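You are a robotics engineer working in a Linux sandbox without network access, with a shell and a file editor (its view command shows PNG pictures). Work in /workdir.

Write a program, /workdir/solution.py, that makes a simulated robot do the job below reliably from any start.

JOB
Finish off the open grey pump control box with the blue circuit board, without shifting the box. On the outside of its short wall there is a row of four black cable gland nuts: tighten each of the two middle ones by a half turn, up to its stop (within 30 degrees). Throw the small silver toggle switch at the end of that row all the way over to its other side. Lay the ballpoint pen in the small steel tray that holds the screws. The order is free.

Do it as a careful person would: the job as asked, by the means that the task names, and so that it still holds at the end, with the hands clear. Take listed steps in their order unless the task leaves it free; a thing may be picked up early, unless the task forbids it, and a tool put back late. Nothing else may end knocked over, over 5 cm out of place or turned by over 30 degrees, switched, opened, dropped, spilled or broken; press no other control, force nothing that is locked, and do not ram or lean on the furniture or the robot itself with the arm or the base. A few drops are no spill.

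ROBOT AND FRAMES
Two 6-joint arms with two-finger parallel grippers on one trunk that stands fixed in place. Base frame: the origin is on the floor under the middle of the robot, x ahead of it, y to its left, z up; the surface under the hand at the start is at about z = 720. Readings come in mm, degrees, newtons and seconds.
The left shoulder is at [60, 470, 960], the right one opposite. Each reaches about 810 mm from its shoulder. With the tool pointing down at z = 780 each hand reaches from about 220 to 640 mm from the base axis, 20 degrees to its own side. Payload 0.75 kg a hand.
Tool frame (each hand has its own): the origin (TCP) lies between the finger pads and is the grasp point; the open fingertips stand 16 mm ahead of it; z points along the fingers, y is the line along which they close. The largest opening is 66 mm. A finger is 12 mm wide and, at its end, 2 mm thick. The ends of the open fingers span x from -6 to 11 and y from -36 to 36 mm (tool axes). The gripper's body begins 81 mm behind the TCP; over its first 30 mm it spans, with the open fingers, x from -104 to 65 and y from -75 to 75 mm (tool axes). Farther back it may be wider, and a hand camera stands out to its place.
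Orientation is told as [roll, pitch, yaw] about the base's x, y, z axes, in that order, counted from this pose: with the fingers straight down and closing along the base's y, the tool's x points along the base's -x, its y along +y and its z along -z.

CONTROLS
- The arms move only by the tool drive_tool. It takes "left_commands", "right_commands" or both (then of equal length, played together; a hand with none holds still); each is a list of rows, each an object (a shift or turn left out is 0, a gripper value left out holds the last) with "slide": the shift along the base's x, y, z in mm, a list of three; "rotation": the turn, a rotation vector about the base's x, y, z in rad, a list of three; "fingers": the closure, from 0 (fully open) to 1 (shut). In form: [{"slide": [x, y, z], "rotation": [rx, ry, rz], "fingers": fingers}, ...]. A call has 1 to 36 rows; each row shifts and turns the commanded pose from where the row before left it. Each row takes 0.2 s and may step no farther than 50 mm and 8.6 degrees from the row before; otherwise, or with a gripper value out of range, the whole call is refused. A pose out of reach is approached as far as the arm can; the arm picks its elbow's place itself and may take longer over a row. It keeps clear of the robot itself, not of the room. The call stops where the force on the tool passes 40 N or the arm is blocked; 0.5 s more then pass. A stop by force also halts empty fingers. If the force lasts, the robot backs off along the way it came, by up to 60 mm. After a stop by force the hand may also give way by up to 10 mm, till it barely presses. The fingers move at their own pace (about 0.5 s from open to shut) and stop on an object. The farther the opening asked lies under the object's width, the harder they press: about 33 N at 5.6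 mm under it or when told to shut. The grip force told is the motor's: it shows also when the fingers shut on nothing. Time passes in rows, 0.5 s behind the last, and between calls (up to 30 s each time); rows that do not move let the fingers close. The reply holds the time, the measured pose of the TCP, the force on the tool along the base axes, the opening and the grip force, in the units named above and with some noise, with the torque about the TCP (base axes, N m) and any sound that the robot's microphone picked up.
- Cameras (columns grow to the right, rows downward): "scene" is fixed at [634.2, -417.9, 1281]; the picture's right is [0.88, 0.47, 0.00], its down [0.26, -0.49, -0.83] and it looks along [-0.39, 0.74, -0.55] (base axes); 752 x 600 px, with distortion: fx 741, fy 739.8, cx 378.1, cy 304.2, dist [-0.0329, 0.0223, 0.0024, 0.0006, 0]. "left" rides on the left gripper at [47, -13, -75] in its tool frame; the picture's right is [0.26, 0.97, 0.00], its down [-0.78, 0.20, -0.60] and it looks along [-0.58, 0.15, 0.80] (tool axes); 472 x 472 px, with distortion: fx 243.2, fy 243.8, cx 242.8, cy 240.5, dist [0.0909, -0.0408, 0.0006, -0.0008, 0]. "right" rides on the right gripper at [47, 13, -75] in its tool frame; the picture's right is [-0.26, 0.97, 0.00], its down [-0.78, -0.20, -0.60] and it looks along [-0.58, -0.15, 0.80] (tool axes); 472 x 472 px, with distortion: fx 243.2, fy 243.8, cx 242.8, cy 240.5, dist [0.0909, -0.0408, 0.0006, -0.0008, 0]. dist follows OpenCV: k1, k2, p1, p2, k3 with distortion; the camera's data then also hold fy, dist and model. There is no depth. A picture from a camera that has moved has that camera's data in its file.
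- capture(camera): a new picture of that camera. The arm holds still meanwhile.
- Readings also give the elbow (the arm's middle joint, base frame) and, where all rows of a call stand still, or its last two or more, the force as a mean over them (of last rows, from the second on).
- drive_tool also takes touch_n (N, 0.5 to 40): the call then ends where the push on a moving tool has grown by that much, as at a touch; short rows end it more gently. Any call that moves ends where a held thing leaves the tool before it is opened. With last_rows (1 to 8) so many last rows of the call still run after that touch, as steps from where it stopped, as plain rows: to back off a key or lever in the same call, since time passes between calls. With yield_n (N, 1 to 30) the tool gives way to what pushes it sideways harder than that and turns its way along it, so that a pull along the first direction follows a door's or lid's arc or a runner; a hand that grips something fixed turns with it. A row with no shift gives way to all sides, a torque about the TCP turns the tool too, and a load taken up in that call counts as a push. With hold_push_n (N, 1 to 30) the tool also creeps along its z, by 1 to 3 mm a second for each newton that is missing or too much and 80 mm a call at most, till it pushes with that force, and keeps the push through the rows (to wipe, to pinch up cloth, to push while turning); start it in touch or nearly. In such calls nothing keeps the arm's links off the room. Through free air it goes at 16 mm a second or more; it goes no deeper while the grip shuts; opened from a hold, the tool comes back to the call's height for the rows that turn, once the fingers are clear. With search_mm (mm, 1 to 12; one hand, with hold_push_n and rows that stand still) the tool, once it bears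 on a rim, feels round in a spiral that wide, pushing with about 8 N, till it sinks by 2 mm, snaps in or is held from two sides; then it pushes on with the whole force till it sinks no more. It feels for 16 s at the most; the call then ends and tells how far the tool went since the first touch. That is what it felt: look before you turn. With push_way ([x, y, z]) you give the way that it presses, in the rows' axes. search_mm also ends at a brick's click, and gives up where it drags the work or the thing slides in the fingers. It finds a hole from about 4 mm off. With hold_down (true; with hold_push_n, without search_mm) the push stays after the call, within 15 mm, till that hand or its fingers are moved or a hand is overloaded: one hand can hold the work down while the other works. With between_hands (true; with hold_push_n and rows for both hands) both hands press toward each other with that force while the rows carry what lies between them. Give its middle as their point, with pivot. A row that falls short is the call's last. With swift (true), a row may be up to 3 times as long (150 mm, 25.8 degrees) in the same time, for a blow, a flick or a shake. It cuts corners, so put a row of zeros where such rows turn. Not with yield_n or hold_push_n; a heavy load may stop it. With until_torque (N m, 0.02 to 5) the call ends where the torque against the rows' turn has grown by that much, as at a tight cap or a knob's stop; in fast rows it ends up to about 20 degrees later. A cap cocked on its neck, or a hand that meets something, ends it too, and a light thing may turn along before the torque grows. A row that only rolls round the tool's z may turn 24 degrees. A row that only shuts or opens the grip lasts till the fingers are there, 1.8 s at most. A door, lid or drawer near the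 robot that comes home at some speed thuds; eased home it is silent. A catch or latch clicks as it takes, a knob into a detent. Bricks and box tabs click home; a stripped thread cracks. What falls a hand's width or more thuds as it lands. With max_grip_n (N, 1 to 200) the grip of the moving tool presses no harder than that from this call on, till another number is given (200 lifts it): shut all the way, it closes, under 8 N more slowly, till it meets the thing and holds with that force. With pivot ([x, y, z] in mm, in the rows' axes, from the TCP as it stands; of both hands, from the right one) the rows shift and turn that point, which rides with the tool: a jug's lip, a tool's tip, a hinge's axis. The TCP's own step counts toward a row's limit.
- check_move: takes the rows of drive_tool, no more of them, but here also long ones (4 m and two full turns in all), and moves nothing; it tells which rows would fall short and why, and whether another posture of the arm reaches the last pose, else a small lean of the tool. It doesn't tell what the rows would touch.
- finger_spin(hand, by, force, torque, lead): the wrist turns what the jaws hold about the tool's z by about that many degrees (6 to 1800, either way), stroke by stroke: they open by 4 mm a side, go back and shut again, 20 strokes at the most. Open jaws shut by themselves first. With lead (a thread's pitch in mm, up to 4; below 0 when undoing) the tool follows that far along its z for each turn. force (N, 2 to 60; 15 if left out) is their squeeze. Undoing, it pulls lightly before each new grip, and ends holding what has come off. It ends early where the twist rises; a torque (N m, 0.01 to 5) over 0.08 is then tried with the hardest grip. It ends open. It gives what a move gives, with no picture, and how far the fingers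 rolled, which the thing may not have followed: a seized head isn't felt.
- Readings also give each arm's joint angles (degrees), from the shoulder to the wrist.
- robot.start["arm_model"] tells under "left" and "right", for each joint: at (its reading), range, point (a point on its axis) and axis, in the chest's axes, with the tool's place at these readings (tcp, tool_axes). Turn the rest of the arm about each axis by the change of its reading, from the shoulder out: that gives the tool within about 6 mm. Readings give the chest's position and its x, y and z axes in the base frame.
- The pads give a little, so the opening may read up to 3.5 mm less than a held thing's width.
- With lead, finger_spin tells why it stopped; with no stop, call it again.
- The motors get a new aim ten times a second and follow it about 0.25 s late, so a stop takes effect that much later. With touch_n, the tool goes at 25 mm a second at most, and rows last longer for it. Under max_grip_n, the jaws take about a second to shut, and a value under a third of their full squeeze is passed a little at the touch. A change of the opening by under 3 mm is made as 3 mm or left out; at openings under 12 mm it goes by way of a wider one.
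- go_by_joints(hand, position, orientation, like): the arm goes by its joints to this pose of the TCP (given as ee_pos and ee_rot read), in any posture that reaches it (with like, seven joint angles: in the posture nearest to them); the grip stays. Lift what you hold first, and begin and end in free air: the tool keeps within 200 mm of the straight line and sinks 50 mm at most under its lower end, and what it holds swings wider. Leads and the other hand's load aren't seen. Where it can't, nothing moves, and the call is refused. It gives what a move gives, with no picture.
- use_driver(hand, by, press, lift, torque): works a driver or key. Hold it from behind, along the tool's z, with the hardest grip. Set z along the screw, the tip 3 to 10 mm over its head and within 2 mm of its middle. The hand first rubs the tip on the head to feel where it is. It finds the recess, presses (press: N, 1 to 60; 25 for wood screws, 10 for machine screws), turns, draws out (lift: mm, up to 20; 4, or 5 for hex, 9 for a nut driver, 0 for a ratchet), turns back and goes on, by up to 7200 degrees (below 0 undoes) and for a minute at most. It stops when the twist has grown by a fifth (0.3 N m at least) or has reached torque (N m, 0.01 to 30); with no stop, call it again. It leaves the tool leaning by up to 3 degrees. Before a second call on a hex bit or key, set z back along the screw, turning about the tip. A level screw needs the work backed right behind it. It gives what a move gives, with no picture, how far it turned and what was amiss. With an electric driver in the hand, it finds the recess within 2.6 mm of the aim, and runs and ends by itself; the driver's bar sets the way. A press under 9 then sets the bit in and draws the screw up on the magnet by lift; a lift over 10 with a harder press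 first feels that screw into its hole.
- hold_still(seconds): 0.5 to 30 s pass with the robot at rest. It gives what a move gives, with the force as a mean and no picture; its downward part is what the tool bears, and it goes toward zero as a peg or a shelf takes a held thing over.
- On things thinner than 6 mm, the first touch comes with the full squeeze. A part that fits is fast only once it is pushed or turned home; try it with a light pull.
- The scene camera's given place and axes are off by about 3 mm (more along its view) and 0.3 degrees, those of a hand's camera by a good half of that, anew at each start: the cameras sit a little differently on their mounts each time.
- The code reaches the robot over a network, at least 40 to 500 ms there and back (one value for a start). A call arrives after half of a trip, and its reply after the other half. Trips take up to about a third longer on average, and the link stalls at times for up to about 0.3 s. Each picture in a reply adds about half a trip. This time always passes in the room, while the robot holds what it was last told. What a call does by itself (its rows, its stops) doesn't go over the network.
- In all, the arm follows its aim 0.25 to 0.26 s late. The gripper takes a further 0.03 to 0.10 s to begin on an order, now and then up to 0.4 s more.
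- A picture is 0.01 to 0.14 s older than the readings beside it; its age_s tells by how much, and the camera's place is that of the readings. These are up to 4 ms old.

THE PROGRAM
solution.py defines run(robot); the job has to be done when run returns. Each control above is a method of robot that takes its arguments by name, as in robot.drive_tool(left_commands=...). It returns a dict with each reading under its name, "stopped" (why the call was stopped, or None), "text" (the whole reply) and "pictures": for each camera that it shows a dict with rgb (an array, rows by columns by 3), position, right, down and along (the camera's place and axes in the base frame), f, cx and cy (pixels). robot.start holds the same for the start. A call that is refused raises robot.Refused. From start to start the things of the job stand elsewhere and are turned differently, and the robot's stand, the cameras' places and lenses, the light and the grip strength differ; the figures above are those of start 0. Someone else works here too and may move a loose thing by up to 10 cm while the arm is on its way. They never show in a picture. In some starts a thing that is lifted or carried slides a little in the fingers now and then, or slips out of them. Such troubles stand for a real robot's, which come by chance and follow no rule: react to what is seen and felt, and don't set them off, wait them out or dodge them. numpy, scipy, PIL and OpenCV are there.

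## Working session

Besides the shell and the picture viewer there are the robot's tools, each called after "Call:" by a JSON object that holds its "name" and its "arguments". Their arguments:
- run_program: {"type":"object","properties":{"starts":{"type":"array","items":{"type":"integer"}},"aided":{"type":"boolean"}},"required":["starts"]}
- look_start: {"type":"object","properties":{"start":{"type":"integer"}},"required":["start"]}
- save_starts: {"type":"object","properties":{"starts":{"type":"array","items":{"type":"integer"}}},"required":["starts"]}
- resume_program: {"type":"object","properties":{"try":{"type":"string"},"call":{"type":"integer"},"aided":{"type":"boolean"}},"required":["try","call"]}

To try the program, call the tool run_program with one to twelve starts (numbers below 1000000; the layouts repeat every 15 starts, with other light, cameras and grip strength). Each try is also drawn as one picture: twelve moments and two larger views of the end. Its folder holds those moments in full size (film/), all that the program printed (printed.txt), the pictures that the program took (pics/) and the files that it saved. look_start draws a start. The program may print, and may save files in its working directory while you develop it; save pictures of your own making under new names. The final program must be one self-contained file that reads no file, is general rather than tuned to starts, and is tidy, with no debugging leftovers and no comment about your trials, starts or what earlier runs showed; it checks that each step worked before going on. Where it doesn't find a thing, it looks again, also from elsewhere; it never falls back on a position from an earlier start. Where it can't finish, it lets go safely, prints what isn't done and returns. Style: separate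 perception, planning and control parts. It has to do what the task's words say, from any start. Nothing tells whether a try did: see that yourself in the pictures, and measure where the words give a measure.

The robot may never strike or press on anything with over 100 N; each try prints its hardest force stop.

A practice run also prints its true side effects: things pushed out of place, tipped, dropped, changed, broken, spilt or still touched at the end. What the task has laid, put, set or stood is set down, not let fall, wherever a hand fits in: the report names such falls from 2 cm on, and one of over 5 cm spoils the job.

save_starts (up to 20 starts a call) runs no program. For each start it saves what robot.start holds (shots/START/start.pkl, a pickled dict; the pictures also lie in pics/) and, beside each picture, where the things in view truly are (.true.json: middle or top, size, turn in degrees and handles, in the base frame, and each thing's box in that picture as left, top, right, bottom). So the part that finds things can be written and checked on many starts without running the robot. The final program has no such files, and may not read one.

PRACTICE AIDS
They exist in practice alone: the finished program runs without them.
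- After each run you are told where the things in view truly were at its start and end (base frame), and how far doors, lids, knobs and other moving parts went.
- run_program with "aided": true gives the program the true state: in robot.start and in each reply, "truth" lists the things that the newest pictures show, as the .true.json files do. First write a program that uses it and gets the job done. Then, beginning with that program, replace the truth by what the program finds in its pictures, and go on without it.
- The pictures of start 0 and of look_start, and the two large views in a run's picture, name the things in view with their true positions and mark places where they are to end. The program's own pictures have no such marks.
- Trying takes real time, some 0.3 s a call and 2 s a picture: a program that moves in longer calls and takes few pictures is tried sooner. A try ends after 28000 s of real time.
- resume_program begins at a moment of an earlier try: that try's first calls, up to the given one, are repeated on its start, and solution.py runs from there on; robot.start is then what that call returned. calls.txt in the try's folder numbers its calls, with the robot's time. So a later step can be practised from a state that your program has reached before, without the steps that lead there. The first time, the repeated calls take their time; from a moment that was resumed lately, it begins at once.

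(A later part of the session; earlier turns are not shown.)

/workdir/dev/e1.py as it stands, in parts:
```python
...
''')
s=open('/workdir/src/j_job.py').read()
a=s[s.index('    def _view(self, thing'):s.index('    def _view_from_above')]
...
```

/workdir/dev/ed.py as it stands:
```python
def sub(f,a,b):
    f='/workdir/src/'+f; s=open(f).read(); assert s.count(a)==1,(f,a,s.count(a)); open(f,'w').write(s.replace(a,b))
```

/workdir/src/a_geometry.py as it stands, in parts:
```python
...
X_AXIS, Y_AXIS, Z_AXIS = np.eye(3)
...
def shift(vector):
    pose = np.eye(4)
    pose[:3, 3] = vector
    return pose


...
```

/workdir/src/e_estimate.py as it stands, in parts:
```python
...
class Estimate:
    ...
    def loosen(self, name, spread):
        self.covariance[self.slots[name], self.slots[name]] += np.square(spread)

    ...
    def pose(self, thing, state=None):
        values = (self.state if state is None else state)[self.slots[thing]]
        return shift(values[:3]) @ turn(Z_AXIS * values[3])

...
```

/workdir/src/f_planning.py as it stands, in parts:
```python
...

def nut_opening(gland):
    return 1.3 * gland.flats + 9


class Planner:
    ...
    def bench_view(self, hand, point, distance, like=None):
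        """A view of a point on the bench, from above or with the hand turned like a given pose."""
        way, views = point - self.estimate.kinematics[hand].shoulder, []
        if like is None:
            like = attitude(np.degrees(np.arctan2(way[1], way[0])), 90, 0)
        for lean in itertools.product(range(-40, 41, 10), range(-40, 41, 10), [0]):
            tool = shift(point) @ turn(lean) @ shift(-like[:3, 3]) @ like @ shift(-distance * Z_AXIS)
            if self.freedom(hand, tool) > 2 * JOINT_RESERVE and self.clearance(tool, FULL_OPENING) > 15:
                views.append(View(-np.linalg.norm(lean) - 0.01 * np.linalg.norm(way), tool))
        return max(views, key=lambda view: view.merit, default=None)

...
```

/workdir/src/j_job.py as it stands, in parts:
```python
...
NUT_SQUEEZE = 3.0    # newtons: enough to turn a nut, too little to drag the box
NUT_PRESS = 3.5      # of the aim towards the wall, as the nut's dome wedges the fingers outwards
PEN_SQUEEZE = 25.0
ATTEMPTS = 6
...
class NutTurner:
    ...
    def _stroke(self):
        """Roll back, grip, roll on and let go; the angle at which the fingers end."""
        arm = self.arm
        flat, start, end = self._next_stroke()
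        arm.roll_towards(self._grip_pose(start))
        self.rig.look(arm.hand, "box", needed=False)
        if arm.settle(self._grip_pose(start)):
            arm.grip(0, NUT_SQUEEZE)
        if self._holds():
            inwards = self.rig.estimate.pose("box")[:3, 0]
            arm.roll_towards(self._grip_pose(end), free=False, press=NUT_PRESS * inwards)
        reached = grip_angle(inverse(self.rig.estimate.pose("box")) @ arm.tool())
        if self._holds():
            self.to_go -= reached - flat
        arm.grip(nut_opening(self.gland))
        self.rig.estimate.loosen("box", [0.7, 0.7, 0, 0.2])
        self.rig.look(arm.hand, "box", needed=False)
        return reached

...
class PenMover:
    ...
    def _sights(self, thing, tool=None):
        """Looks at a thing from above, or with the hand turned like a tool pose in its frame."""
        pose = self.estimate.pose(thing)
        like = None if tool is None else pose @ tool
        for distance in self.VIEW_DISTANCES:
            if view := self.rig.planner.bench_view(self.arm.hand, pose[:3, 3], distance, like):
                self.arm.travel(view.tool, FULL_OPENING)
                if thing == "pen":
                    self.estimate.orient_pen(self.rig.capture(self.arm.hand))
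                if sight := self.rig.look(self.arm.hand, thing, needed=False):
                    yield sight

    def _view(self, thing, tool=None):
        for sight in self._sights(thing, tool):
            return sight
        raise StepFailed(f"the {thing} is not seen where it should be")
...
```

View /workdir/v/t86.png

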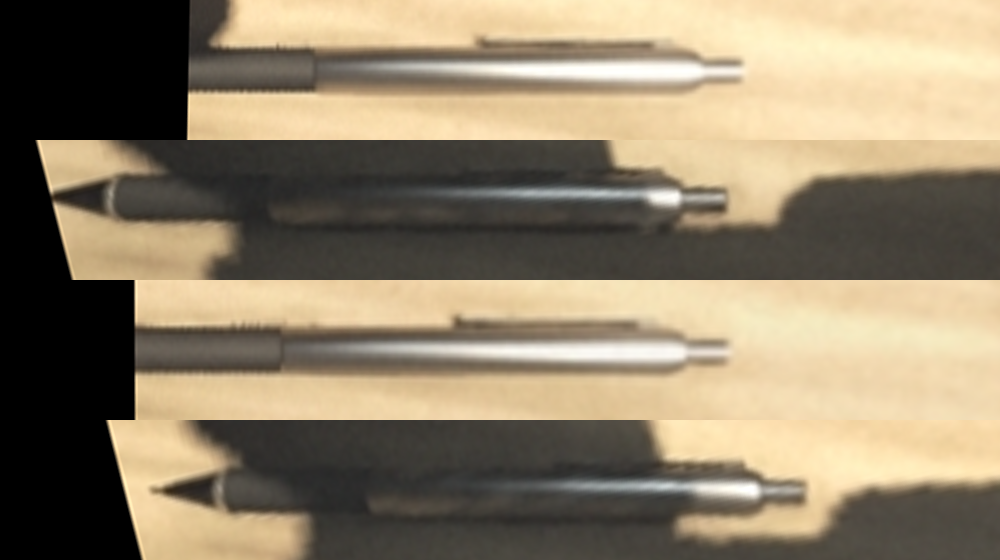

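```bash
cd /workdir/dev; cat ed.py; python3 - <<'E'
from ed import sub
sub('j_job.py', "NUT_PRESS = 3.5      # of the aim towards the wall, as the nut's dome wedges the fingers outwards\n", "")
sub('j_job.py', "press=NUT_PRESS * inwards)", "press=nut_press(self.plan.attitude) * inwards)")
sub('f_planning.py', '''def nut_opening(gland):''', '''def nut_press(upright):
    """How far to aim towards the wall: a slanting hand grips on the dome, which wedges it outwards."""
    return np.interp(np.degrees(np.arccos(upright[0, 2])), [31, 37], [0, 3.5])


def nut_opening(gland):''')
sub('f_planning.py', '''        """A view of a point on the bench, from above or with the hand turned like a given pose."""''',
 '''        """A view of a point on the bench, from above or with the hand turned like a given pose.

        The camera looks across the fingers, so the hand stands a little to the camera's side.
        """''')
sub('f_planning.py', "@ like @ shift(-distance * Z_AXIS)", "@ like @ shift([20, 0, -distance])")
sub('j_job.py', '''                    yield sight

''', '''                    yield sight
                else:
                    self.estimate.loosen(thing, [10, 10, 0, 2])

''')
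E
cd ..; ./build.sh dev/hook.py; cat src/g_penplan.py; cat dev/pp.sh
```

```text
def sub(f,a,b):
    f='/workdir/src/'+f; s=open(f).read(); assert s.count(a)==1,(f,a,s.count(a)); open(f,'w').write(s.replace(a,b))


PEN_OPENING, PEN_RELEASE, PEN_STANDOFF = 26, 17, 45.0
CARRY_LIFT = 35.0   # the pen travels low, just clear of the things on the bench
HANDOVER_X = 300.0  # from here outwards either hand has room beside the robot's plate

Pick = namedtuple("Pick", "merit grip lean")
Lay = namedtuple("Lay", "merit pen")
# grip is the tool in the pen's frame, release the pen in the tray's frame as the fingers open.
Errand = namedtuple("Errand", "merit grip way release")


def pen_grip(heading, rake, lean):
    """The tool in the pen's frame, raked along it and leant about it, its tips on the bench."""
    tool = turn(X_AXIS * lean) @ turn(Y_AXIS * rake) @ attitude(heading, 90, 0) @ shift(-TIPS)
    lowest = apply(tool, hand_points(round(2 * PEN_RADIUS))[0])[:, 2].min()
    return tool @ shift(Z_AXIS * (lowest + PEN_RADIUS) / -tool[2, 2])


def gap_in_tray(points):
    """How far points stand above the tray's floor, walls and screws."""
    heights = np.where(np.any(np.abs(points[:, :2]) > TRAY_HALF_SIZE - 5, axis=1), 0, TRAY_SHEET - TRAY_HEIGHT)
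    for block in (SCREW_SHANKS, SCREW_HEADS):
        low, high = np.transpose(block)
        heights[np.all((points > low - 2) & (points < high + 2), axis=1, where=[True, True, False])] = high[2]
    return np.min(points[:, 2] - heights)


def yaw_and_roll(pose):
    return np.degrees([np.arctan2(pose[1, 0], pose[0, 0]), np.arctan2(pose[2, 1], pose[2, 2])])


class PenPlanner:
    """Chooses how one hand takes the pen, carries it and lays it down."""

    def __init__(self, planner, hand):
        self.planner, self.estimate, self.hand = planner, planner.estimate, hand

    def _ease(self, tools, grip):
        """A merit for the reach and the room that these poses leave; None if either is too small."""
        freedom = min(self.planner.freedom(self.hand, tool) for tool in tools)
        if freedom < 2 * JOINT_RESERVE:
            return None
        pen = apply(inverse(grip), np.linspace(-X_AXIS, X_AXIS, 15) * PEN_HALF_LENGTH)
        room = min(self.planner.clearance(tool, PEN_OPENING, "bench") for tool in tools)
        if room < 6 or min(self.planner.gap(apply(tool, pen)) for tool in tools) < 2 * PEN_RADIUS:
            return None
        return 2 * min(freedom, 14) + 2 * min(room, 20)

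    def picks(self):
        """For each attitude of the hand, the grip nearest to the pen's middle that there is room for."""
        pen = self.estimate.pose("pen")
        outwards = np.sign(pen[0, 0]) * X_AXIS
        for heading, rake, lean in itertools.product((0, 180), range(-50, 51, 10), range(-24, 25, 6)):
            central = pen_grip(heading, rake, lean)
            for offset in (0, 8, 16):
                grip = shift(offset * outwards) @ central
                if (ease := self._ease([pen @ grip, pen @ grip @ shift(-PEN_STANDOFF * Z_AXIS)], grip)) is not None:
                    off_sleeve = max(0, (grip @ self.estimate.mounts[self.hand])[0, 3])
                    yield Pick(ease - 0.015 * rake ** 2 - 0.15 * lean ** 2 - 0.15 * off_sleeve - offset, grip, lean)
                    break

    def lays(self, pick):
        tray, fingers = self.estimate.pose("tray"), hand_points(PEN_RELEASE)[0]
        for rest, lean in itertools.product(pen_rests(), range(-36, 37, 12)):
            pen = rest @ turn(X_AXIS * (lean - pick.lean))
            ease = self._ease([tray @ pen @ pick.grip], pick.grip)
            if ease is not None:
                drop = max(1.5, 2 - gap_in_tray(apply(pen @ pick.grip, fingers)))
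                yield Lay(ease - 0.01 * lean ** 2 - 2 * drop + 10 * rest[2, 0], shift(drop * Z_AXIS) @ pen)

    def handovers(self, pick):
        """As a last resort, a place on the bench halfway to the tray, for the other hand to go on from."""
        pen, tray = self.estimate.pose("pen"), self.estimate.pose("tray")
        half = (tray - pen)[:3, 3] * [0.5, 0.5, 0]
        place = shift(half + X_AXIS * max(0, HANDOVER_X - pen[0, 3] - half[0])) @ pen
        if np.linalg.norm(half) > 2 * PEN_HALF_LENGTH and self._ease([place @ pick.grip], pick.grip) is not None:
            yield Lay(-1000, inverse(tray) @ place)

    def carry(self, grip, start, end):
        """Tool poses that take the pen, level, from over one pose to over another; None if none do."""
        (first_yaw, first_roll), (last_yaw, last_roll) = yaw_and_roll(start), yaw_and_roll(end)
        short_way = wrap(last_yaw - first_yaw)
        for swivel in (short_way, short_way - 360 * np.sign(short_way)):
            count = int(max(np.linalg.norm((end - start)[:2, 3]) / 12, abs(swivel) / 4, 3))
            stations = np.linspace([*start[:2, 3], first_yaw, first_roll],
                                   [*end[:2, 3], first_yaw + swivel, last_roll], count + 1)
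            tools = [shift([x, y, HEIGHTS["pen"] + CARRY_LIFT]) @ turn(Z_AXIS * yaw) @ turn(X_AXIS * roll) @ grip
                     for x, y, yaw, roll in stations]
            if self._ease(tools, grip) is not None:
                return tools
        return None

    def lookouts(self, errand):
        """Poses at the end of the way from which the camera sees past the fingers to the tray."""
        forward = unit(errand.way[-1][:3, 0] * [1, 1, 0])
        tools = [shift(step * forward) @ errand.way[-1] for step in (-40, 0, 40)]
        return [tool for tool in tools if self._ease([tool], errand.grip) is not None]

    def errand(self):
        """The best pick and lay with a way between them; None if this hand has none."""
        pen, tray = self.estimate.pose("pen"), self.estimate.pose("tray")
        pairs = [(pick.merit + lay.merit, pick.grip, lay.pen)
                 for pick in self.picks() for lay in (*self.lays(pick), *self.handovers(pick))]
        for merit, grip, release in sorted(pairs, key=lambda pair: -pair[0]):
            if way := self.carry(grip, pen, tray @ release):
                return Errand(merit, grip, way, release)
        return None
python /workdir/dev/pens.py /workdir/runs/$1_* | sed 's/the pen is not seen where it should be/pen?/g; s/the tray is not seen where it should be/tray?/g; s/<in tray False>/N/g; s/<in tray True>/YES/' | cut -c1-${2:-600}
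```

Call:
{"name": "run_program", "arguments": {"starts": [216,247,248,249,250,251,252,253,254,255,256,257], "aided": true}}

```text
start 216: the program ran to its end; ended at 467 s after 208 calls; force stops 0; side effects: none; picture: runs/031_start216/film.png
truly, at the start (base frame, mm): ballpoint pen middle [223.0, -68.0, 724.0], turned 53.0 degrees; screw tray middle [345.0, 100.0, 728.0], turned -178.0 degrees; pump gland nut middle [530.0, -166.0, 767.0], turned to 0.0 degrees (shut 0.0, open 180.0); solar gland nut middle [561.0, -148.0, 767.0], turned to 0.0 degrees (shut 0.0, open 180.0); mode switch middle [595.0, -121.0, 784.0], turned to -25.0 degrees (shut -25.0, open 25.0); knurled cover screw middle [341.0, 113.0, 728.0], turned -130.0 degrees; knurled cover screw middle [340.0, 136.0, 728.0], turned -130.0 degrees; knurled cover screw middle [342.0, 90.0, 728.0], turned -130.0 degrees; knurled cover screw middle [343.0, 67.0, 728.0], turned -130.0 degrees; sensor gland nut middle [506.0, -186.0, 767.0], turned to 0.0 degrees (shut 0.0, open 180.0); minus array plug middle [440.0, -199.0, 729.0], turned 127.0 degrees; speed knob middle [552.0, -285.0, 773.0], turned to 0.0 degrees (shut 0.0, open 270.0); timer knob middle [570.0, -312.0, 773.0], turned to 0.0 degrees (shut 0.0, open 270.0); plus array plug middle [246.0, -346.0, 729.0], turned -45.0 degrees; battery gland nut middle [583.0, -136.0, 767.0], turned to 0.0 degrees (shut 0.0, open 180.0); pump control box middle [634.0, -279.0, 759.0], turned -147.0 degrees
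truly, at the end (base frame, mm): ballpoint pen middle [355.0, 120.0, 736.0], turned 106.0 degrees; screw tray middle [345.0, 100.0, 728.0], turned -178.0 degrees; pump gland nut middle [531.0, -165.0, 767.0], turned to 180.0 degrees (shut 0.0, open 180.0); solar gland nut middle [563.0, -148.0, 767.0], turned to 180.0 degrees (shut 0.0, open 180.0); mode switch middle [596.0, -120.0, 772.0], turned to 25.0 degrees (shut -25.0, open 25.0); plus array plug middle [246.0, -346.0, 729.0], turned -45.0 degrees; fuse carrier middle [335.0, -653.0, 799.0], turned -135.0 degrees; P+ fork lug middle [191.0, -481.0, 724.0], turned 69.0 degrees; terminal screwdriver middle [219.0, -554.0, 732.0], turned -43.0 degrees; isolator switch middle [238.0, -702.0, 794.0], turned to 0.0 degrees (shut 0.0, open 90.0); control box cover middle [504.0, -464.0, 731.0], turned -145.0 degrees; speed knob middle [553.0, -285.0, 773.0], turned to 0.0 degrees (shut 0.0, open 270.0); timer knob middle [571.0, -312.0, 773.0], turned to 0.0 degrees (shut 0.0, open 270.0); minus array plug middle [440.0, -199.0, 729.0], turned 127.0 degrees; red array lead middle [68.0, -553.0, 723.0]; sensor gland nut middle [507.0, -185.0, 767.0], turned to 0.0 degrees (shut 0.0, open 180.0)
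truly, parts that move: pump gland nut turns from 0 (shut) to 180 (open) degrees: 0 at the start, 0 to 180 on the way, 180 at the end; solar gland nut turns from 0 (shut) to 180 (open) degrees: 0 at the start, 0 to 180 on the way, 180 at the end; mode switch turns from -25 (shut) to 25 (open) degrees: -25 at the start, -25 to 25 on the way, 25 at the end; sensor gland nut turns from 0 (shut) to 180 (open) degrees: 0 at the start, 0 to 0 on the way, 0 at the end; speed knob turns from 0 (shut) to 270 (open) degrees: 0 at the start, 0 to 0 on the way, 0 at the end; timer knob turns from 0 (shut) to 270 (open) degrees: 0 at the start, 0 to 0 on the way, 0 at the end; battery gland nut turns from 0 (shut) to 180 (open) degrees: 0 at the start, 0 to 0 on the way, 0 at the end; COM2 terminal screw turns from 0 (shut) to 360 (open) degrees: 0 at the start, 0 to 0 on the way, 0 at the end

start 247: the program ran to its end; ended at 463 s after 202 calls; force stops 0; side effects: none; picture: runs/031_start247/film.png
truly, at the start (base frame, mm): ballpoint pen middle [250.0, -7.0, 724.0], turned -112.0 degrees; screw tray middle [281.0, 183.0, 728.0], turned 31.0 degrees; pump gland nut middle [542.0, 7.0, 767.0], turned to 0.0 degrees (shut 0.0, open 180.0); solar gland nut middle [552.0, 42.0, 767.0], turned to 0.0 degrees (shut 0.0, open 180.0); mode switch middle [556.0, 85.0, 784.0], turned to -25.0 degrees (shut -25.0, open 25.0); knurled cover screw middle [279.0, 194.0, 728.0], turned 80.0 degrees; knurled cover screw middle [291.0, 174.0, 728.0], turned 80.0 degrees; knurled cover screw middle [267.0, 213.0, 728.0], turned 80.0 degrees; knurled cover screw middle [303.0, 154.0, 728.0], turned 80.0 degrees; black array lead middle [467.0, 282.0, 723.0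]; W fork lug middle [498.0, 355.0, 724.0], turned -33.0 degrees; V fork lug middle [530.0, 355.0, 724.0], turned -27.0 degrees; battery gland nut middle [559.0, 66.0, 767.0], turned to 0.0 degrees (shut 0.0, open 180.0); sensor gland nut middle [539.0, -24.0, 767.0], turned to 0.0 degrees (shut 0.0, open 180.0); U fork lug middle [562.0, 355.0, 724.0], turned -22.0 degrees; minus array plug middle [501.0, -80.0, 729.0], turned 171.0 degrees
truly, at the end (base frame, mm): ballpoint pen middle [261.0, 191.0, 735.0], turned 107.0 degrees; screw tray middle [281.0, 183.0, 728.0], turned 31.0 degrees; pump gland nut middle [543.0, 8.0, 767.0], turned to 180.0 degrees (shut 0.0, open 180.0); solar gland nut middle [553.0, 42.0, 767.0], turned to 180.0 degrees (shut 0.0, open 180.0); mode switch middle [557.0, 85.0, 772.0], turned to 25.0 degrees (shut -25.0, open 25.0); plus array plug middle [468.0, -321.0, 729.0], turned 0.0 degrees; knurled cover screw middle [267.0, 213.0, 728.0], turned 80.0 degrees; W fork lug middle [498.0, 355.0, 724.0], turned -33.0 degrees; knurled cover screw middle [279.0, 194.0, 728.0], turned 80.0 degrees; black array lead middle [467.0, 282.0, 723.0]; P+ fork lug middle [525.0, -455.0, 724.0], turned 114.0 degrees; V fork lug middle [530.0, 355.0, 724.0], turned -27.0 degrees; knurled cover screw middle [291.0, 174.0, 728.0], turned 80.0 degrees; red array lead middle [490.0, -593.0, 723.0]; P- fork lug middle [463.0, 625.0, 724.0], turned -5.0 degrees; knurled cover screw middle [303.0, 154.0, 728.0], turned 80.0 degrees
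truly, parts that move: pump gland nut turns from 0 (shut) to 180 (open) degrees: 0 at the start, 0 to 180 on the way, 180 at the end; solar gland nut turns from 0 (shut) to 180 (open) degrees: 0 at the start, 0 to 180 on the way, 180 at the end; mode switch turns from -25 (shut) to 25 (open) degrees: -25 at the start, -25 to 25 on the way, 25 at the end; battery gland nut turns from 0 (shut) to 180 (open) degrees: 0 at the start, 0 to 0 on the way, 0 at the end; sensor gland nut turns from 0 (shut) to 180 (open) degrees: 0 at the start, 0 to 0 on the way, 0 at the end; B+ terminal screw turns from 0 (shut) to 360 (open) degrees: 0 at the start, 0 to 0 on the way, -0 at the end; WELL terminal screw turns from 0 (shut) to 360 (open) degrees: 0 at the start, 0 to 0 on the way, -0 at the end; COM1 terminal screw turns from 0 (shut) to 360 (open) degrees: 0 at the start, 0 to 0 on the way, -0 at the end

start 248: the program ran to its end; ended at 375 s after 174 calls; force stops 0; side effects: none; picture: runs/031_start248/film.png
truly, at the start (base frame, mm): ballpoint pen middle [282.0, 59.0, 724.0], turned -16.0 degrees; screw tray middle [506.0, 45.0, 728.0], turned 121.0 degrees; pump gland nut middle [530.0, -166.0, 767.0], turned to 0.0 degrees (shut 0.0, open 180.0); solar gland nut middle [561.0, -148.0, 767.0], turned to 0.0 degrees (shut 0.0, open 180.0); mode switch middle [595.0, -121.0, 784.0], turned to -25.0 degrees (shut -25.0, open 25.0); sensor gland nut middle [506.0, -186.0, 767.0], turned to 0.0 degrees (shut 0.0, open 180.0); minus array plug middle [440.0, -199.0, 729.0], turned 127.0 degrees; COM1 terminal screw middle [558.0, -236.0, 766.0], turned to 0.0 degrees (shut 0.0, open 360.0); WELL terminal screw middle [566.0, -231.0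, 766.0], turned to 0.0 degrees (shut 0.0, open 360.0); speed knob middle [552.0, -285.0, 773.0], turned to 0.0 degrees (shut 0.0, open 270.0); W terminal screw middle [579.0, -222.0, 766.0], turned to 0.0 degrees (shut 0.0, open 360.0); battery gland nut middle [583.0, -136.0, 767.0], turned to 0.0 degrees (shut 0.0, open 180.0); V terminal screw middle [587.0, -217.0, 766.0], turned to 0.0 degrees (shut 0.0, open 360.0); U terminal screw middle [595.0, -212.0, 766.0], turned to 0.0 degrees (shut 0.0, open 360.0); timer knob middle [570.0, -312.0, 773.0], turned to 0.0 degrees (shut 0.0, open 270.0); P- terminal screw middle [609.0, -204.0, 766.0], turned to 0.0 degrees (shut 0.0, open 360.0)
truly, at the end (base frame, mm): ballpoint pen middle [499.0, 23.0, 736.0], turned -161.0 degrees; screw tray middle [506.0, 45.0, 728.0], turned 121.0 degrees; pump gland nut middle [529.0, -167.0, 767.0], turned to 180.0 degrees (shut 0.0, open 180.0); solar gland nut middle [561.0, -150.0, 767.0], turned to 180.0 degrees (shut 0.0, open 180.0); mode switch middle [594.0, -122.0, 772.0], turned to 25.0 degrees (shut -25.0, open 25.0); plus array plug middle [246.0, -346.0, 729.0], turned -45.0 degrees; fuse carrier middle [335.0, -653.0, 799.0], turned -135.0 degrees; P+ fork lug middle [191.0, -481.0, 724.0], turned 69.0 degrees; terminal screwdriver middle [219.0, -554.0, 732.0], turned -43.0 degrees; isolator switch middle [238.0, -702.0, 794.0], turned to 0.0 degrees (shut 0.0, open 90.0); control box cover middle [504.0, -464.0, 731.0], turned -145.0 degrees; speed knob middle [552.0, -287.0, 773.0], turned to 0.0 degrees (shut 0.0, open 270.0); timer knob middle [571.0, -314.0, 773.0], turned to 0.0 degrees (shut 0.0, open 270.0); minus array plug middle [440.0, -199.0,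 729.0], turned 127.0 degrees; red array lead middle [68.0, -553.0, 723.0]; sensor gland nut middle [505.0, -188.0, 767.0], turned to 0.0 degrees (shut 0.0, open 180.0)
truly, parts that move: pump gland nut turns from 0 (shut) to 180 (open) degrees: 0 at the start, 0 to 180 on the way, 180 at the end; solar gland nut turns from 0 (shut) to 180 (open) degrees: 0 at the start, 0 to 180 on the way, 180 at the end; mode switch turns from -25 (shut) to 25 (open) degrees: -25 at the start, -25 to 25 on the way, 25 at the end; sensor gland nut turns from 0 (shut) to 180 (open) degrees: 0 at the start, 0 to 0 on the way, 0 at the end; COM1 terminal screw turns from 0 (shut) to 360 (open) degrees: 0 at the start, 0 to 0 on the way, 0 at the end; WELL terminal screw turns from 0 (shut) to 360 (open) degrees: 0 at the start, 0 to 0 on the way, 0 at the end; speed knob turns from 0 (shut) to 270 (open) degrees: 0 at the start, 0 to 0 on the way, 0 at the end; W terminal screw turns from 0 (shut) to 360 (open) degrees: 0 at the start, 0 to 0 on the way, 0 at the end

start 249: the program ran to its end; ended at 513 s after 187 calls; force stops 0; side effects: none; picture: runs/031_start249/film.png
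truly, at the start (base frame, mm): ballpoint pen middle [284.0, -171.0, 724.0], turned -23.0 degrees; screw tray middle [275.0, 100.0, 728.0], turned -78.0 degrees; pump gland nut middle [492.0, -42.0, 767.0], turned to 0.0 degrees (shut 0.0, open 180.0); solar gland nut middle [502.0, -8.0, 767.0], turned to 0.0 degrees (shut 0.0, open 180.0); mode switch middle [506.0, 35.0, 784.0], turned to -25.0 degrees (shut -25.0, open 25.0); knurled cover screw middle [308.0, 103.0, 728.0], turned -30.0 degrees; black array lead middle [417.0, 232.0, 723.0]; knurled cover screw middle [286.0, 99.0, 728.0], turned -30.0 degrees; sensor gland nut middle [489.0, -74.0, 767.0], turned to 0.0 degrees (shut 0.0, open 180.0); knurled cover screw middle [263.0, 94.0, 728.0], turned -30.0 degrees; battery gland nut middle [509.0, 16.0, 767.0], turned to 0.0 degrees (shut 0.0, open 180.0); knurled cover screw middle [241.0, 89.0, 728.0], turned -30.0 degrees; minus array plug middle [451.0, -130.0, 729.0], turned 171.0 degrees; W fork lug middle [448.0, 305.0, 724.0], turned -33.0 degrees; V fork lug middle [480.0, 305.0, 724.0], turned -27.0 degrees; U fork lug middle [512.0, 305.0, 724.0], turned -22.0 degrees
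truly, at the end (base frame, mm): ballpoint pen middle [293.0, 121.0, 736.0], turned -2.0 degrees; screw tray middle [275.0, 100.0, 728.0], turned -78.0 degrees; pump gland nut middle [492.0, -41.0, 767.0], turned to 180.0 degrees (shut 0.0, open 180.0); solar gland nut middle [502.0, -7.0, 767.0], turned to 180.0 degrees (shut 0.0, open 180.0); mode switch middle [507.0, 36.0, 772.0], turned to 25.0 degrees (shut -25.0, open 25.0); plus array plug middle [419.0, -371.0, 729.0], turned 0.0 degrees; P+ fork lug middle [475.0, -505.0, 724.0], turned 114.0 degrees; black array lead middle [417.0, 232.0, 723.0]; red array lead middle [440.0, -643.0, 723.0]; terminal screwdriver middle [547.0, -537.0, 732.0], turned 2.0 degrees
truly, parts that move: pump gland nut turns from 0 (shut) to 180 (open) degrees: 0 at the start, 0 to 180 on the way, 180 at the end; solar gland nut turns from 0 (shut) to 180 (open) degrees: 0 at the start, 0 to 180 on the way, 180 at the end; mode switch turns from -25 (shut) to 25 (open) degrees: -25 at the start, -25 to 25 on the way, 25 at the end; sensor gland nut turns from 0 (shut) to 180 (open) degrees: 0 at the start, 0 to 0 on the way, 0 at the end; battery gland nut turns from 0 (shut) to 180 (open) degrees: 0 at the start, 0 to 0 on the way, 0 at the end; B+ terminal screw turns from 0 (shut) to 360 (open) degrees: 0 at the start, 0 to 0 on the way, 0 at the end; B- terminal screw turns from 0 (shut) to 360 (open) degrees: 0 at the start, 0 to 0 on the way, 0 at the end; W terminal screw turns from 0 (shut) to 360 (open) degrees: 0 at the start, 0 to 0 on the way, 0 at the end

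start 250: the program ran to its end; ended at 486 s after 187 calls; force stops 0; side effects: none; picture: runs/031_start250/film.png
truly, at the start (base frame, mm): ballpoint pen middle [351.0, -136.0, 724.0], turned 103.0 degrees; screw tray middle [418.0, 122.0, 728.0], turned 1.0 degrees; pump gland nut middle [592.0, 58.0, 767.0], turned to 0.0 degrees (shut 0.0, open 180.0); solar gland nut middle [602.0, 92.0, 767.0], turned to 0.0 degrees (shut 0.0, open 180.0); mode switch middle [606.0, 135.0, 784.0], turned to -25.0 degrees (shut -25.0, open 25.0); knurled cover screw middle [422.0, 86.0, 728.0], turned 50.0 degrees; knurled cover screw middle [421.0, 155.0, 728.0], turned 50.0 degrees; knurled cover screw middle [421.0, 132.0, 728.0], turned 50.0 degrees; knurled cover screw middle [422.0, 109.0, 728.0], turned 50.0 degrees; minus array plug middle [551.0, -30.0, 729.0], turned 171.0 degrees; sensor gland nut middle [589.0, 26.0, 767.0], turned to 0.0 degrees (shut 0.0, open 180.0); black array lead middle [517.0, 332.0, 723.0]; battery gland nut middle [609.0, 116.0, 767.0], turned to 0.0 degrees (shut 0.0, open 180.0); plus array plug middle [519.0, -271.0, 729.0], turned 0.0 degrees; TANK terminal screw middle [658.0, 9.0, 766.0], turned to 0.0 degrees (shut 0.0, open 360.0); COM2 terminal screw middle [660.0, 18.0, 766.0], turned to 0.0 degrees (shut 0.0, open 360.0)
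truly, at the end (base frame, mm): ballpoint pen middle [405.0, 141.0, 736.0], turned 77.0 degrees; screw tray middle [418.0, 122.0, 728.0], turned 1.0 degrees; pump gland nut middle [595.0, 57.0, 767.0], turned to 180.0 degrees (shut 0.0, open 180.0); solar gland nut middle [604.0, 91.0, 767.0], turned to 180.0 degrees (shut 0.0, open 180.0); mode switch middle [608.0, 134.0, 772.0], turned to 25.0 degrees (shut -25.0, open 25.0); black array lead middle [517.0, 332.0, 723.0]; W fork lug middle [548.0, 405.0, 724.0], turned -33.0 degrees; plus array plug middle [519.0, -271.0, 729.0], turned 0.0 degrees; red array lead middle [540.0, -543.0, 723.0]; V fork lug middle [580.0, 405.0, 724.0], turned -27.0 degrees; P+ fork lug middle [575.0, -405.0, 724.0], turned 114.0 degrees; knurled cover screw middle [421.0, 155.0, 728.0], turned 50.0 degrees; U fork lug middle [612.0, 405.0, 724.0], turned -22.0 degrees
truly, parts that move: pump gland nut turns from 0 (shut) to 180 (open) degrees: 0 at the start, 0 to 180 on the way, 180 at the end; solar gland nut turns from 0 (shut) to 180 (open) degrees: 0 at the start, 0 to 180 on the way, 180 at the end; mode switch turns from -25 (shut) to 25 (open) degrees: -25 at the start, -25 to 25 on the way, 25 at the end; sensor gland nut turns from 0 (shut) to 180 (open) degrees: 0 at the start, 0 to 0 on the way, 0 at the end; battery gland nut turns from 0 (shut) to 180 (open) degrees: 0 at the start, 0 to 0 on the way, 0 at the end; TANK terminal screw turns from 0 (shut) to 360 (open) degrees: 0 at the start, 0 to 0 on the way, 0 at the end; COM2 terminal screw turns from 0 (shut) to 360 (open) degrees: 0 at the start, 0 to 0 on the way, 0 at the end; V terminal screw turns from 0 (shut) to 360 (open) degrees: 0 at the start, 0 to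 0 on the way, 0 at the end

start 251: the program ran to its end; ended at 514 s after 191 calls; force stops 0; side effects: none; picture: runs/031_start251/film.png
truly, at the start (base frame, mm): ballpoint pen middle [284.0, -137.0, 724.0], turned -65.0 degrees; screw tray middle [247.0, 62.0, 728.0], turned 113.0 degrees; pump gland nut middle [542.0, 7.0, 767.0], turned to 0.0 degrees (shut 0.0, open 180.0); solar gland nut middle [552.0, 42.0, 767.0], turned to 0.0 degrees (shut 0.0, open 180.0); mode switch middle [556.0, 85.0, 784.0], turned to -25.0 degrees (shut -25.0, open 25.0); sensor gland nut middle [539.0, -24.0, 767.0], turned to 0.0 degrees (shut 0.0, open 180.0); minus array plug middle [501.0, -80.0, 729.0], turned 171.0 degrees; black array lead middle [467.0, 282.0, 723.0]; knurled cover screw middle [279.0, 79.0, 728.0], turned 161.0 degrees; knurled cover screw middle [257.0, 70.0, 728.0], turned 161.0 degrees; knurled cover screw middle [236.0, 61.0, 728.0], turned 161.0 degrees; knurled cover screw middle [215.0, 52.0, 728.0], turned 161.0 degrees; W fork lug middle [498.0, 355.0, 724.0], turned -33.0 degrees; battery gland nut middle [559.0, 66.0, 767.0], turned to 0.0 degrees (shut 0.0, open 180.0); TANK terminal screw middle [608.0, -41.0, 766.0], turned to 0.0 degrees (shut 0.0, open 360.0); V fork lug middle [530.0, 355.0, 724.0], turned -27.0 degrees
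truly, at the end (base frame, mm): ballpoint pen middle [268.0, 58.0, 735.0], turned 37.0 degrees; screw tray middle [247.0, 62.0, 728.0], turned 113.0 degrees; pump gland nut middle [542.0, 8.0, 767.0], turned to 180.0 degrees (shut 0.0, open 180.0); solar gland nut middle [552.0, 42.0, 767.0], turned to 180.0 degrees (shut 0.0, open 180.0); mode switch middle [556.0, 85.0, 772.0], turned to 25.0 degrees (shut -25.0, open 25.0); plus array plug middle [468.0, -321.0, 729.0], turned 0.0 degrees; W fork lug middle [498.0, 355.0, 724.0], turned -33.0 degrees; black array lead middle [467.0, 282.0, 723.0]; P+ fork lug middle [525.0, -455.0, 724.0], turned 114.0 degrees; red array lead middle [490.0, -593.0, 723.0]; terminal screwdriver middle [596.0, -487.0, 732.0], turned 2.0 degrees
truly, parts that move: pump gland nut turns from 0 (shut) to 180 (open) degrees: 0 at the start, 0 to 180 on the way, 180 at the end; solar gland nut turns from 0 (shut) to 180 (open) degrees: 0 at the start, 0 to 180 on the way, 180 at the end; mode switch turns from -25 (shut) to 25 (open) degrees: -25 at the start, -25 to 25 on the way, 25 at the end; sensor gland nut turns from 0 (shut) to 180 (open) degrees: 0 at the start, 0 to 0 on the way, 0 at the end; battery gland nut turns from 0 (shut) to 180 (open) degrees: 0 at the start, 0 to 0 on the way, 0 at the end; TANK terminal screw turns from 0 (shut) to 360 (open) degrees: 0 at the start, 0 to 0 on the way, 0 at the end; W terminal screw turns from 0 (shut) to 360 (open) degrees: 0 at the start, 0 to 0 on the way, 0 at the end; WELL terminal screw turns from 0 (shut) to 360 (open) degrees: 0 at the start, 0 to 0 on the way, 0 at the end

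start 252: the program ran to its end; ended at 466 s after 182 calls; force stops 0; side effects: none; picture: runs/031_start252/film.png
truly, at the start (base frame, mm): ballpoint pen middle [356.0, -64.0, 724.0], turned 74.0 degrees; screw tray middle [350.0, 91.0, 728.0], turned 61.0 degrees; pump gland nut middle [592.0, 58.0, 767.0], turned to 0.0 degrees (shut 0.0, open 180.0); solar gland nut middle [602.0, 92.0, 767.0], turned to 0.0 degrees (shut 0.0, open 180.0); mode switch middle [606.0, 135.0, 784.0], turned to -25.0 degrees (shut -25.0, open 25.0); knurled cover screw middle [323.0, 110.0, 728.0], turned 109.0 degrees; knurled cover screw middle [343.0, 99.0, 728.0], turned 109.0 degrees; knurled cover screw middle [363.0, 88.0, 728.0], turned 109.0 degrees; knurled cover screw middle [383.0, 77.0, 728.0], turned 109.0 degrees; black array lead middle [517.0, 332.0, 723.0]; minus array plug middle [551.0, -30.0, 729.0], turned 171.0 degrees; sensor gland nut middle [589.0, 26.0, 767.0], turned to 0.0 degrees (shut 0.0, open 180.0); battery gland nut middle [609.0, 116.0, 767.0], turned to 0.0 degrees (shut 0.0, open 180.0); plus array plug middle [519.0, -271.0, 729.0], turned 0.0 degrees; W fork lug middle [548.0, 405.0, 724.0], turned -33.0 degrees; V fork lug middle [580.0, 405.0, 724.0], turned -27.0 degrees
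truly, at the end (base frame, mm): ballpoint pen middle [364.0, 73.0, 736.0], turned -15.0 degrees; screw tray middle [350.0, 91.0, 728.0], turned 61.0 degrees; pump gland nut middle [593.0, 60.0, 767.0], turned to 180.0 degrees (shut 0.0, open 180.0); solar gland nut middle [603.0, 95.0, 767.0], turned to 180.0 degrees (shut 0.0, open 180.0); mode switch middle [608.0, 137.0, 772.0], turned to 25.0 degrees (shut -25.0, open 25.0); black array lead middle [517.0, 332.0, 723.0]; plus array plug middle [519.0, -271.0, 729.0], turned 0.0 degrees; red array lead middle [540.0, -543.0, 723.0]; P+ fork lug middle [575.0, -405.0, 724.0], turned 114.0 degrees; knurled cover screw middle [323.0, 110.0, 728.0], turned 109.0 degrees
truly, parts that move: pump gland nut turns from 0 (shut) to 180 (open) degrees: 0 at the start, 0 to 180 on the way, 180 at the end; solar gland nut turns from 0 (shut) to 180 (open) degrees: 0 at the start, 0 to 180 on the way, 180 at the end; mode switch turns from -25 (shut) to 25 (open) degrees: -25 at the start, -25 to 25 on the way, 25 at the end; sensor gland nut turns from 0 (shut) to 180 (open) degrees: 0 at the start, 0 to 0 on the way, 0 at the end; battery gland nut turns from 0 (shut) to 180 (open) degrees: 0 at the start, 0 to 0 on the way, 0 at the end; B+ terminal screw turns from 0 (shut) to 360 (open) degrees: 0 at the start, 0 to 0 on the way, 0 at the end; B- terminal screw turns from 0 (shut) to 360 (open) degrees: 0 at the start, 0 to 0 on the way, 0 at the end; V terminal screw turns from 0 (shut) to 360 (open) degrees: 0 at the start, 0 to 0 on the way, 0 at the end

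start 253: the program ran to its end; ended at 490 s after 182 calls; force stops 0; side effects: none; picture: runs/031_start253/film.png
truly, at the start (base frame, mm): ballpoint pen middle [227.0, -241.0, 724.0], turned -59.0 degrees; screw tray middle [361.0, 92.0, 728.0], turned 126.0 degrees; pump gland nut middle [542.0, -93.0, 767.0], turned to 0.0 degrees (shut 0.0, open 180.0); solar gland nut middle [552.0, -58.0, 767.0], turned to 0.0 degrees (shut 0.0, open 180.0); mode switch middle [556.0, -15.0, 784.0], turned to -25.0 degrees (shut -25.0, open 25.0); knurled cover screw middle [332.0, 75.0, 728.0], turned 175.0 degrees; knurled cover screw middle [351.0, 89.0, 728.0], turned 175.0 degrees; knurled cover screw middle [369.0, 102.0, 728.0], turned 175.0 degrees; sensor gland nut middle [539.0, -124.0, 767.0], turned to 0.0 degrees (shut 0.0, open 180.0); minus array plug middle [501.0, -180.0, 729.0], turned 171.0 degrees; knurled cover screw middle [388.0, 116.0, 728.0], turned 175.0 degrees; plus array plug middle [468.0, -421.0, 729.0], turned 0.0 degrees; TANK terminal screw middle [608.0, -141.0, 766.0], turned to 0.0 degrees (shut 0.0, open 360.0); COM2 terminal screw middle [610.0, -132.0, 766.0], turned to 0.0 degrees (shut 0.0, open 360.0); COM1 terminal screw middle [612.0, -123.0, 766.0], turned to 0.0 degrees (shut 0.0, open 360.0); speed knob middle [642.0, -161.0, 773.0], turned to 0.0 degrees (shut 0.0, open 270.0)
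truly, at the end (base frame, mm): ballpoint pen middle [388.0, 99.0, 737.0], turned -132.0 degrees; screw tray middle [361.0, 92.0, 728.0], turned 126.0 degrees; pump gland nut middle [542.0, -93.0, 767.0], turned to 180.0 degrees (shut 0.0, open 180.0); solar gland nut middle [552.0, -58.0, 767.0], turned to 180.0 degrees (shut 0.0, open 180.0); mode switch middle [556.0, -15.0, 772.0], turned to 25.0 degrees (shut -25.0, open 25.0); plus array plug middle [468.0, -421.0, 729.0], turned 0.0 degrees; W fork lug middle [498.0, 255.0, 724.0], turned -33.0 degrees; P+ fork lug middle [525.0, -555.0, 724.0], turned 114.0 degrees; V fork lug middle [530.0, 255.0, 724.0], turned -27.0 degrees; black array lead middle [467.0, 182.0, 723.0]; knurled cover screw middle [388.0, 116.0, 728.0], turned 175.0 degrees; minus array plug middle [501.0, -180.0, 729.0], turned 171.0 degrees; U fork lug middle [562.0, 255.0, 724.0], turned -22.0 degrees
truly, parts that move: pump gland nut turns from 0 (shut) to 180 (open) degrees: 0 at the start, 0 to 180 on the way, 180 at the end; solar gland nut turns from 0 (shut) to 180 (open) degrees: 0 at the start, 0 to 180 on the way, 180 at the end; mode switch turns from -25 (shut) to 25 (open) degrees: -25 at the start, -25 to 25 on the way, 25 at the end; sensor gland nut turns from 0 (shut) to 180 (open) degrees: 0 at the start, 0 to 0 on the way, 0 at the end; TANK terminal screw turns from 0 (shut) to 360 (open) degrees: 0 at the start, 0 to 0 on the way, 0 at the end; COM2 terminal screw turns from 0 (shut) to 360 (open) degrees: 0 at the start, 0 to 0 on the way, 0 at the end; COM1 terminal screw turns from 0 (shut) to 360 (open) degrees: 0 at the start, 0 to 0 on the way, 0 at the end; speed knob turns from 0 (shut) to 270 (open) degrees: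 0 at the start, 0 to 0 on the way, 0 at the end

start 254: the program ran to its end; ended at 470 s after 193 calls; force stops 0; side effects: none; picture: runs/031_start254/film.png
truly, at the start (base frame, mm): ballpoint pen middle [252.0, -107.0, 724.0], turned -17.0 degrees; screw tray middle [252.0, 58.0, 728.0], turned -16.0 degrees; pump gland nut middle [542.0, 8.0, 767.0], turned to 0.0 degrees (shut 0.0, open 180.0); solar gland nut middle [552.0, 42.0, 767.0], turned to 0.0 degrees (shut 0.0, open 180.0); mode switch middle [556.0, 85.0, 784.0], turned to -25.0 degrees (shut -25.0, open 25.0); knurled cover screw middle [265.0, 89.0, 728.0], turned 32.0 degrees; knurled cover screw middle [246.0, 23.0, 728.0], turned 32.0 degrees; knurled cover screw middle [258.0, 67.0, 728.0], turned 32.0 degrees; sensor gland nut middle [539.0, -24.0, 767.0], turned to 0.0 degrees (shut 0.0, open 180.0); knurled cover screw middle [252.0, 45.0, 728.0], turned 32.0 degrees; minus array plug middle [501.0, -80.0, 729.0], turned 171.0 degrees; black array lead middle [467.0, 282.0, 723.0]; battery gland nut middle [559.0, 66.0, 767.0], turned to 0.0 degrees (shut 0.0, open 180.0); TANK terminal screw middle [608.0, -41.0, 766.0], turned to 0.0 degrees (shut 0.0, open 360.0); COM2 terminal screw middle [610.0, -32.0, 766.0], turned to 0.0 degrees (shut 0.0, open 360.0); COM1 terminal screw middle [612.0, -23.0, 766.0], turned to 0.0 degrees (shut 0.0, open 360.0)
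truly, at the end (base frame, mm): ballpoint pen middle [234.0, 42.0, 736.0], turned -94.0 degrees; screw tray middle [252.0, 58.0, 728.0], turned -16.0 degrees; pump gland nut middle [543.0, 8.0, 767.0], turned to 179.9 degrees (shut 0.0, open 180.0); solar gland nut middle [553.0, 42.0, 767.0], turned to 180.0 degrees (shut 0.0, open 180.0); mode switch middle [557.0, 85.0, 772.0], turned to 25.0 degrees (shut -25.0, open 25.0); plus array plug middle [469.0, -321.0, 729.0], turned 0.0 degrees; W fork lug middle [498.0, 355.0, 724.0], turned -33.0 degrees; black array lead middle [467.0, 282.0, 723.0]; V fork lug middle [530.0, 355.0, 724.0], turned -27.0 degrees; P+ fork lug middle [525.0, -455.0, 724.0], turned 114.0 degrees; red array lead middle [490.0, -593.0, 723.0]; P- fork lug middle [463.0, 626.0, 724.0], turned -5.0 degrees; U fork lug middle [562.0, 355.0, 724.0], turned -22.0 degrees
truly, parts that move: pump gland nut turns from 0 (shut) to 180 (open) degrees: 0 at the start, 0 to 180 on the way, 179.9 at the end; solar gland nut turns from 0 (shut) to 180 (open) degrees: 0 at the start, 0 to 180 on the way, 180 at the end; mode switch turns from -25 (shut) to 25 (open) degrees: -25 at the start, -25 to 25 on the way, 25 at the end; sensor gland nut turns from 0 (shut) to 180 (open) degrees: 0 at the start, 0 to 0 on the way, 0 at the end; battery gland nut turns from 0 (shut) to 180 (open) degrees: 0 at the start, 0 to 0 on the way, 0 at the end; TANK terminal screw turns from 0 (shut) to 360 (open) degrees: 0 at the start, 0 to 0 on the way, 0 at the end; COM2 terminal screw turns from 0 (shut) to 360 (open) degrees: 0 at the start, 0 to 0 on the way, 0 at the end; COM1 terminal screw turns from 0 (shut) to 360 (open) degrees: 0 at the start, 0 to 0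 on the way, 0 at the end

start 255: the program ran to its end; ended at 432 s after 182 calls; force stops 0; side effects: none; picture: runs/031_start255/film.png
truly, at the start (base frame, mm): ballpoint pen middle [414.0, 47.0, 724.0], turned 154.0 degrees; screw tray middle [382.0, 266.0, 728.0], turned 27.0 degrees; pump gland nut middle [592.0, 57.0, 767.0], turned to 0.0 degrees (shut 0.0, open 180.0); solar gland nut middle [602.0, 92.0, 767.0], turned to 0.0 degrees (shut 0.0, open 180.0); mode switch middle [606.0, 135.0, 784.0], turned to -25.0 degrees (shut -25.0, open 25.0); knurled cover screw middle [391.0, 256.0, 728.0], turned 76.0 degrees; knurled cover screw middle [402.0, 236.0, 728.0], turned 76.0 degrees; knurled cover screw middle [380.0, 277.0, 728.0], turned 76.0 degrees; knurled cover screw middle [370.0, 297.0, 728.0], turned 76.0 degrees; minus array plug middle [551.0, -30.0, 729.0], turned 171.0 degrees; black array lead middle [517.0, 332.0, 723.0]; sensor gland nut middle [589.0, 26.0, 767.0], turned to 0.0 degrees (shut 0.0, open 180.0); battery gland nut middle [609.0, 116.0, 767.0], turned to 0.0 degrees (shut 0.0, open 180.0); plus array plug middle [518.0, -271.0, 729.0], turned 0.0 degrees; W fork lug middle [548.0, 405.0, 724.0], turned -33.0 degrees; COM2 terminal screw middle [660.0, 18.0, 766.0], turned to 0.0 degrees (shut 0.0, open 360.0)
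truly, at the end (base frame, mm): ballpoint pen middle [381.0, 244.0, 735.0], turned -49.0 degrees; screw tray middle [382.0, 266.0, 728.0], turned 27.0 degrees; pump gland nut middle [592.0, 58.0, 767.0], turned to 180.0 degrees (shut 0.0, open 180.0); solar gland nut middle [602.0, 92.0, 767.0], turned to 180.0 degrees (shut 0.0, open 180.0); mode switch middle [606.0, 135.0, 772.0], turned to 25.0 degrees (shut -25.0, open 25.0); knurled cover screw middle [370.0, 297.0, 728.0], turned 76.0 degrees; knurled cover screw middle [381.0, 277.0, 728.0], turned 76.0 degrees; knurled cover screw middle [391.0, 256.0, 728.0], turned 76.0 degrees; knurled cover screw middle [402.0, 236.0, 728.0], turned 76.0 degrees; black array lead middle [517.0, 332.0, 723.0]; W fork lug middle [548.0, 405.0, 724.0], turned -33.0 degrees; plus array plug middle [518.0, -271.0, 729.0], turned 0.0 degrees; V fork lug middle [580.0, 405.0, 724.0], turned -27.0 degrees; red array lead middle [540.0, -543.0, 723.0]; P+ fork lug middle [575.0, -405.0, 724.0], turned 114.0 degrees; U fork lug middle [612.0, 405.0, 724.0], turned -22.0 degrees
truly, parts that move: pump gland nut turns from 0 (shut) to 180 (open) degrees: 0 at the start, 0 to 180 on the way, 180 at the end; solar gland nut turns from 0 (shut) to 180 (open) degrees: 0 at the start, 0 to 180 on the way, 180 at the end; mode switch turns from -25 (shut) to 25 (open) degrees: -25 at the start, -25 to 25 on the way, 25 at the end; sensor gland nut turns from 0 (shut) to 180 (open) degrees: 0 at the start, 0 to 0 on the way, 0 at the end; battery gland nut turns from 0 (shut) to 180 (open) degrees: 0 at the start, 0 to 0 on the way, 0 at the end; COM2 terminal screw turns from 0 (shut) to 360 (open) degrees: 0 at the start, 0 to 0 on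 the way, 0 at the end; B+ terminal screw turns from 0 (shut) to 360 (open) degrees: 0 at the start, 0 to 0 on the way, 0 at the end; W terminal screw turns from 0 (shut) to 360 (open) degrees: 0 at the start, 0 to 0 on the way, 0 at the end

start 256: the program ran to its end; ended at 462 s after 181 calls; force stops 0; side effects: none; picture: runs/031_start256/film.png
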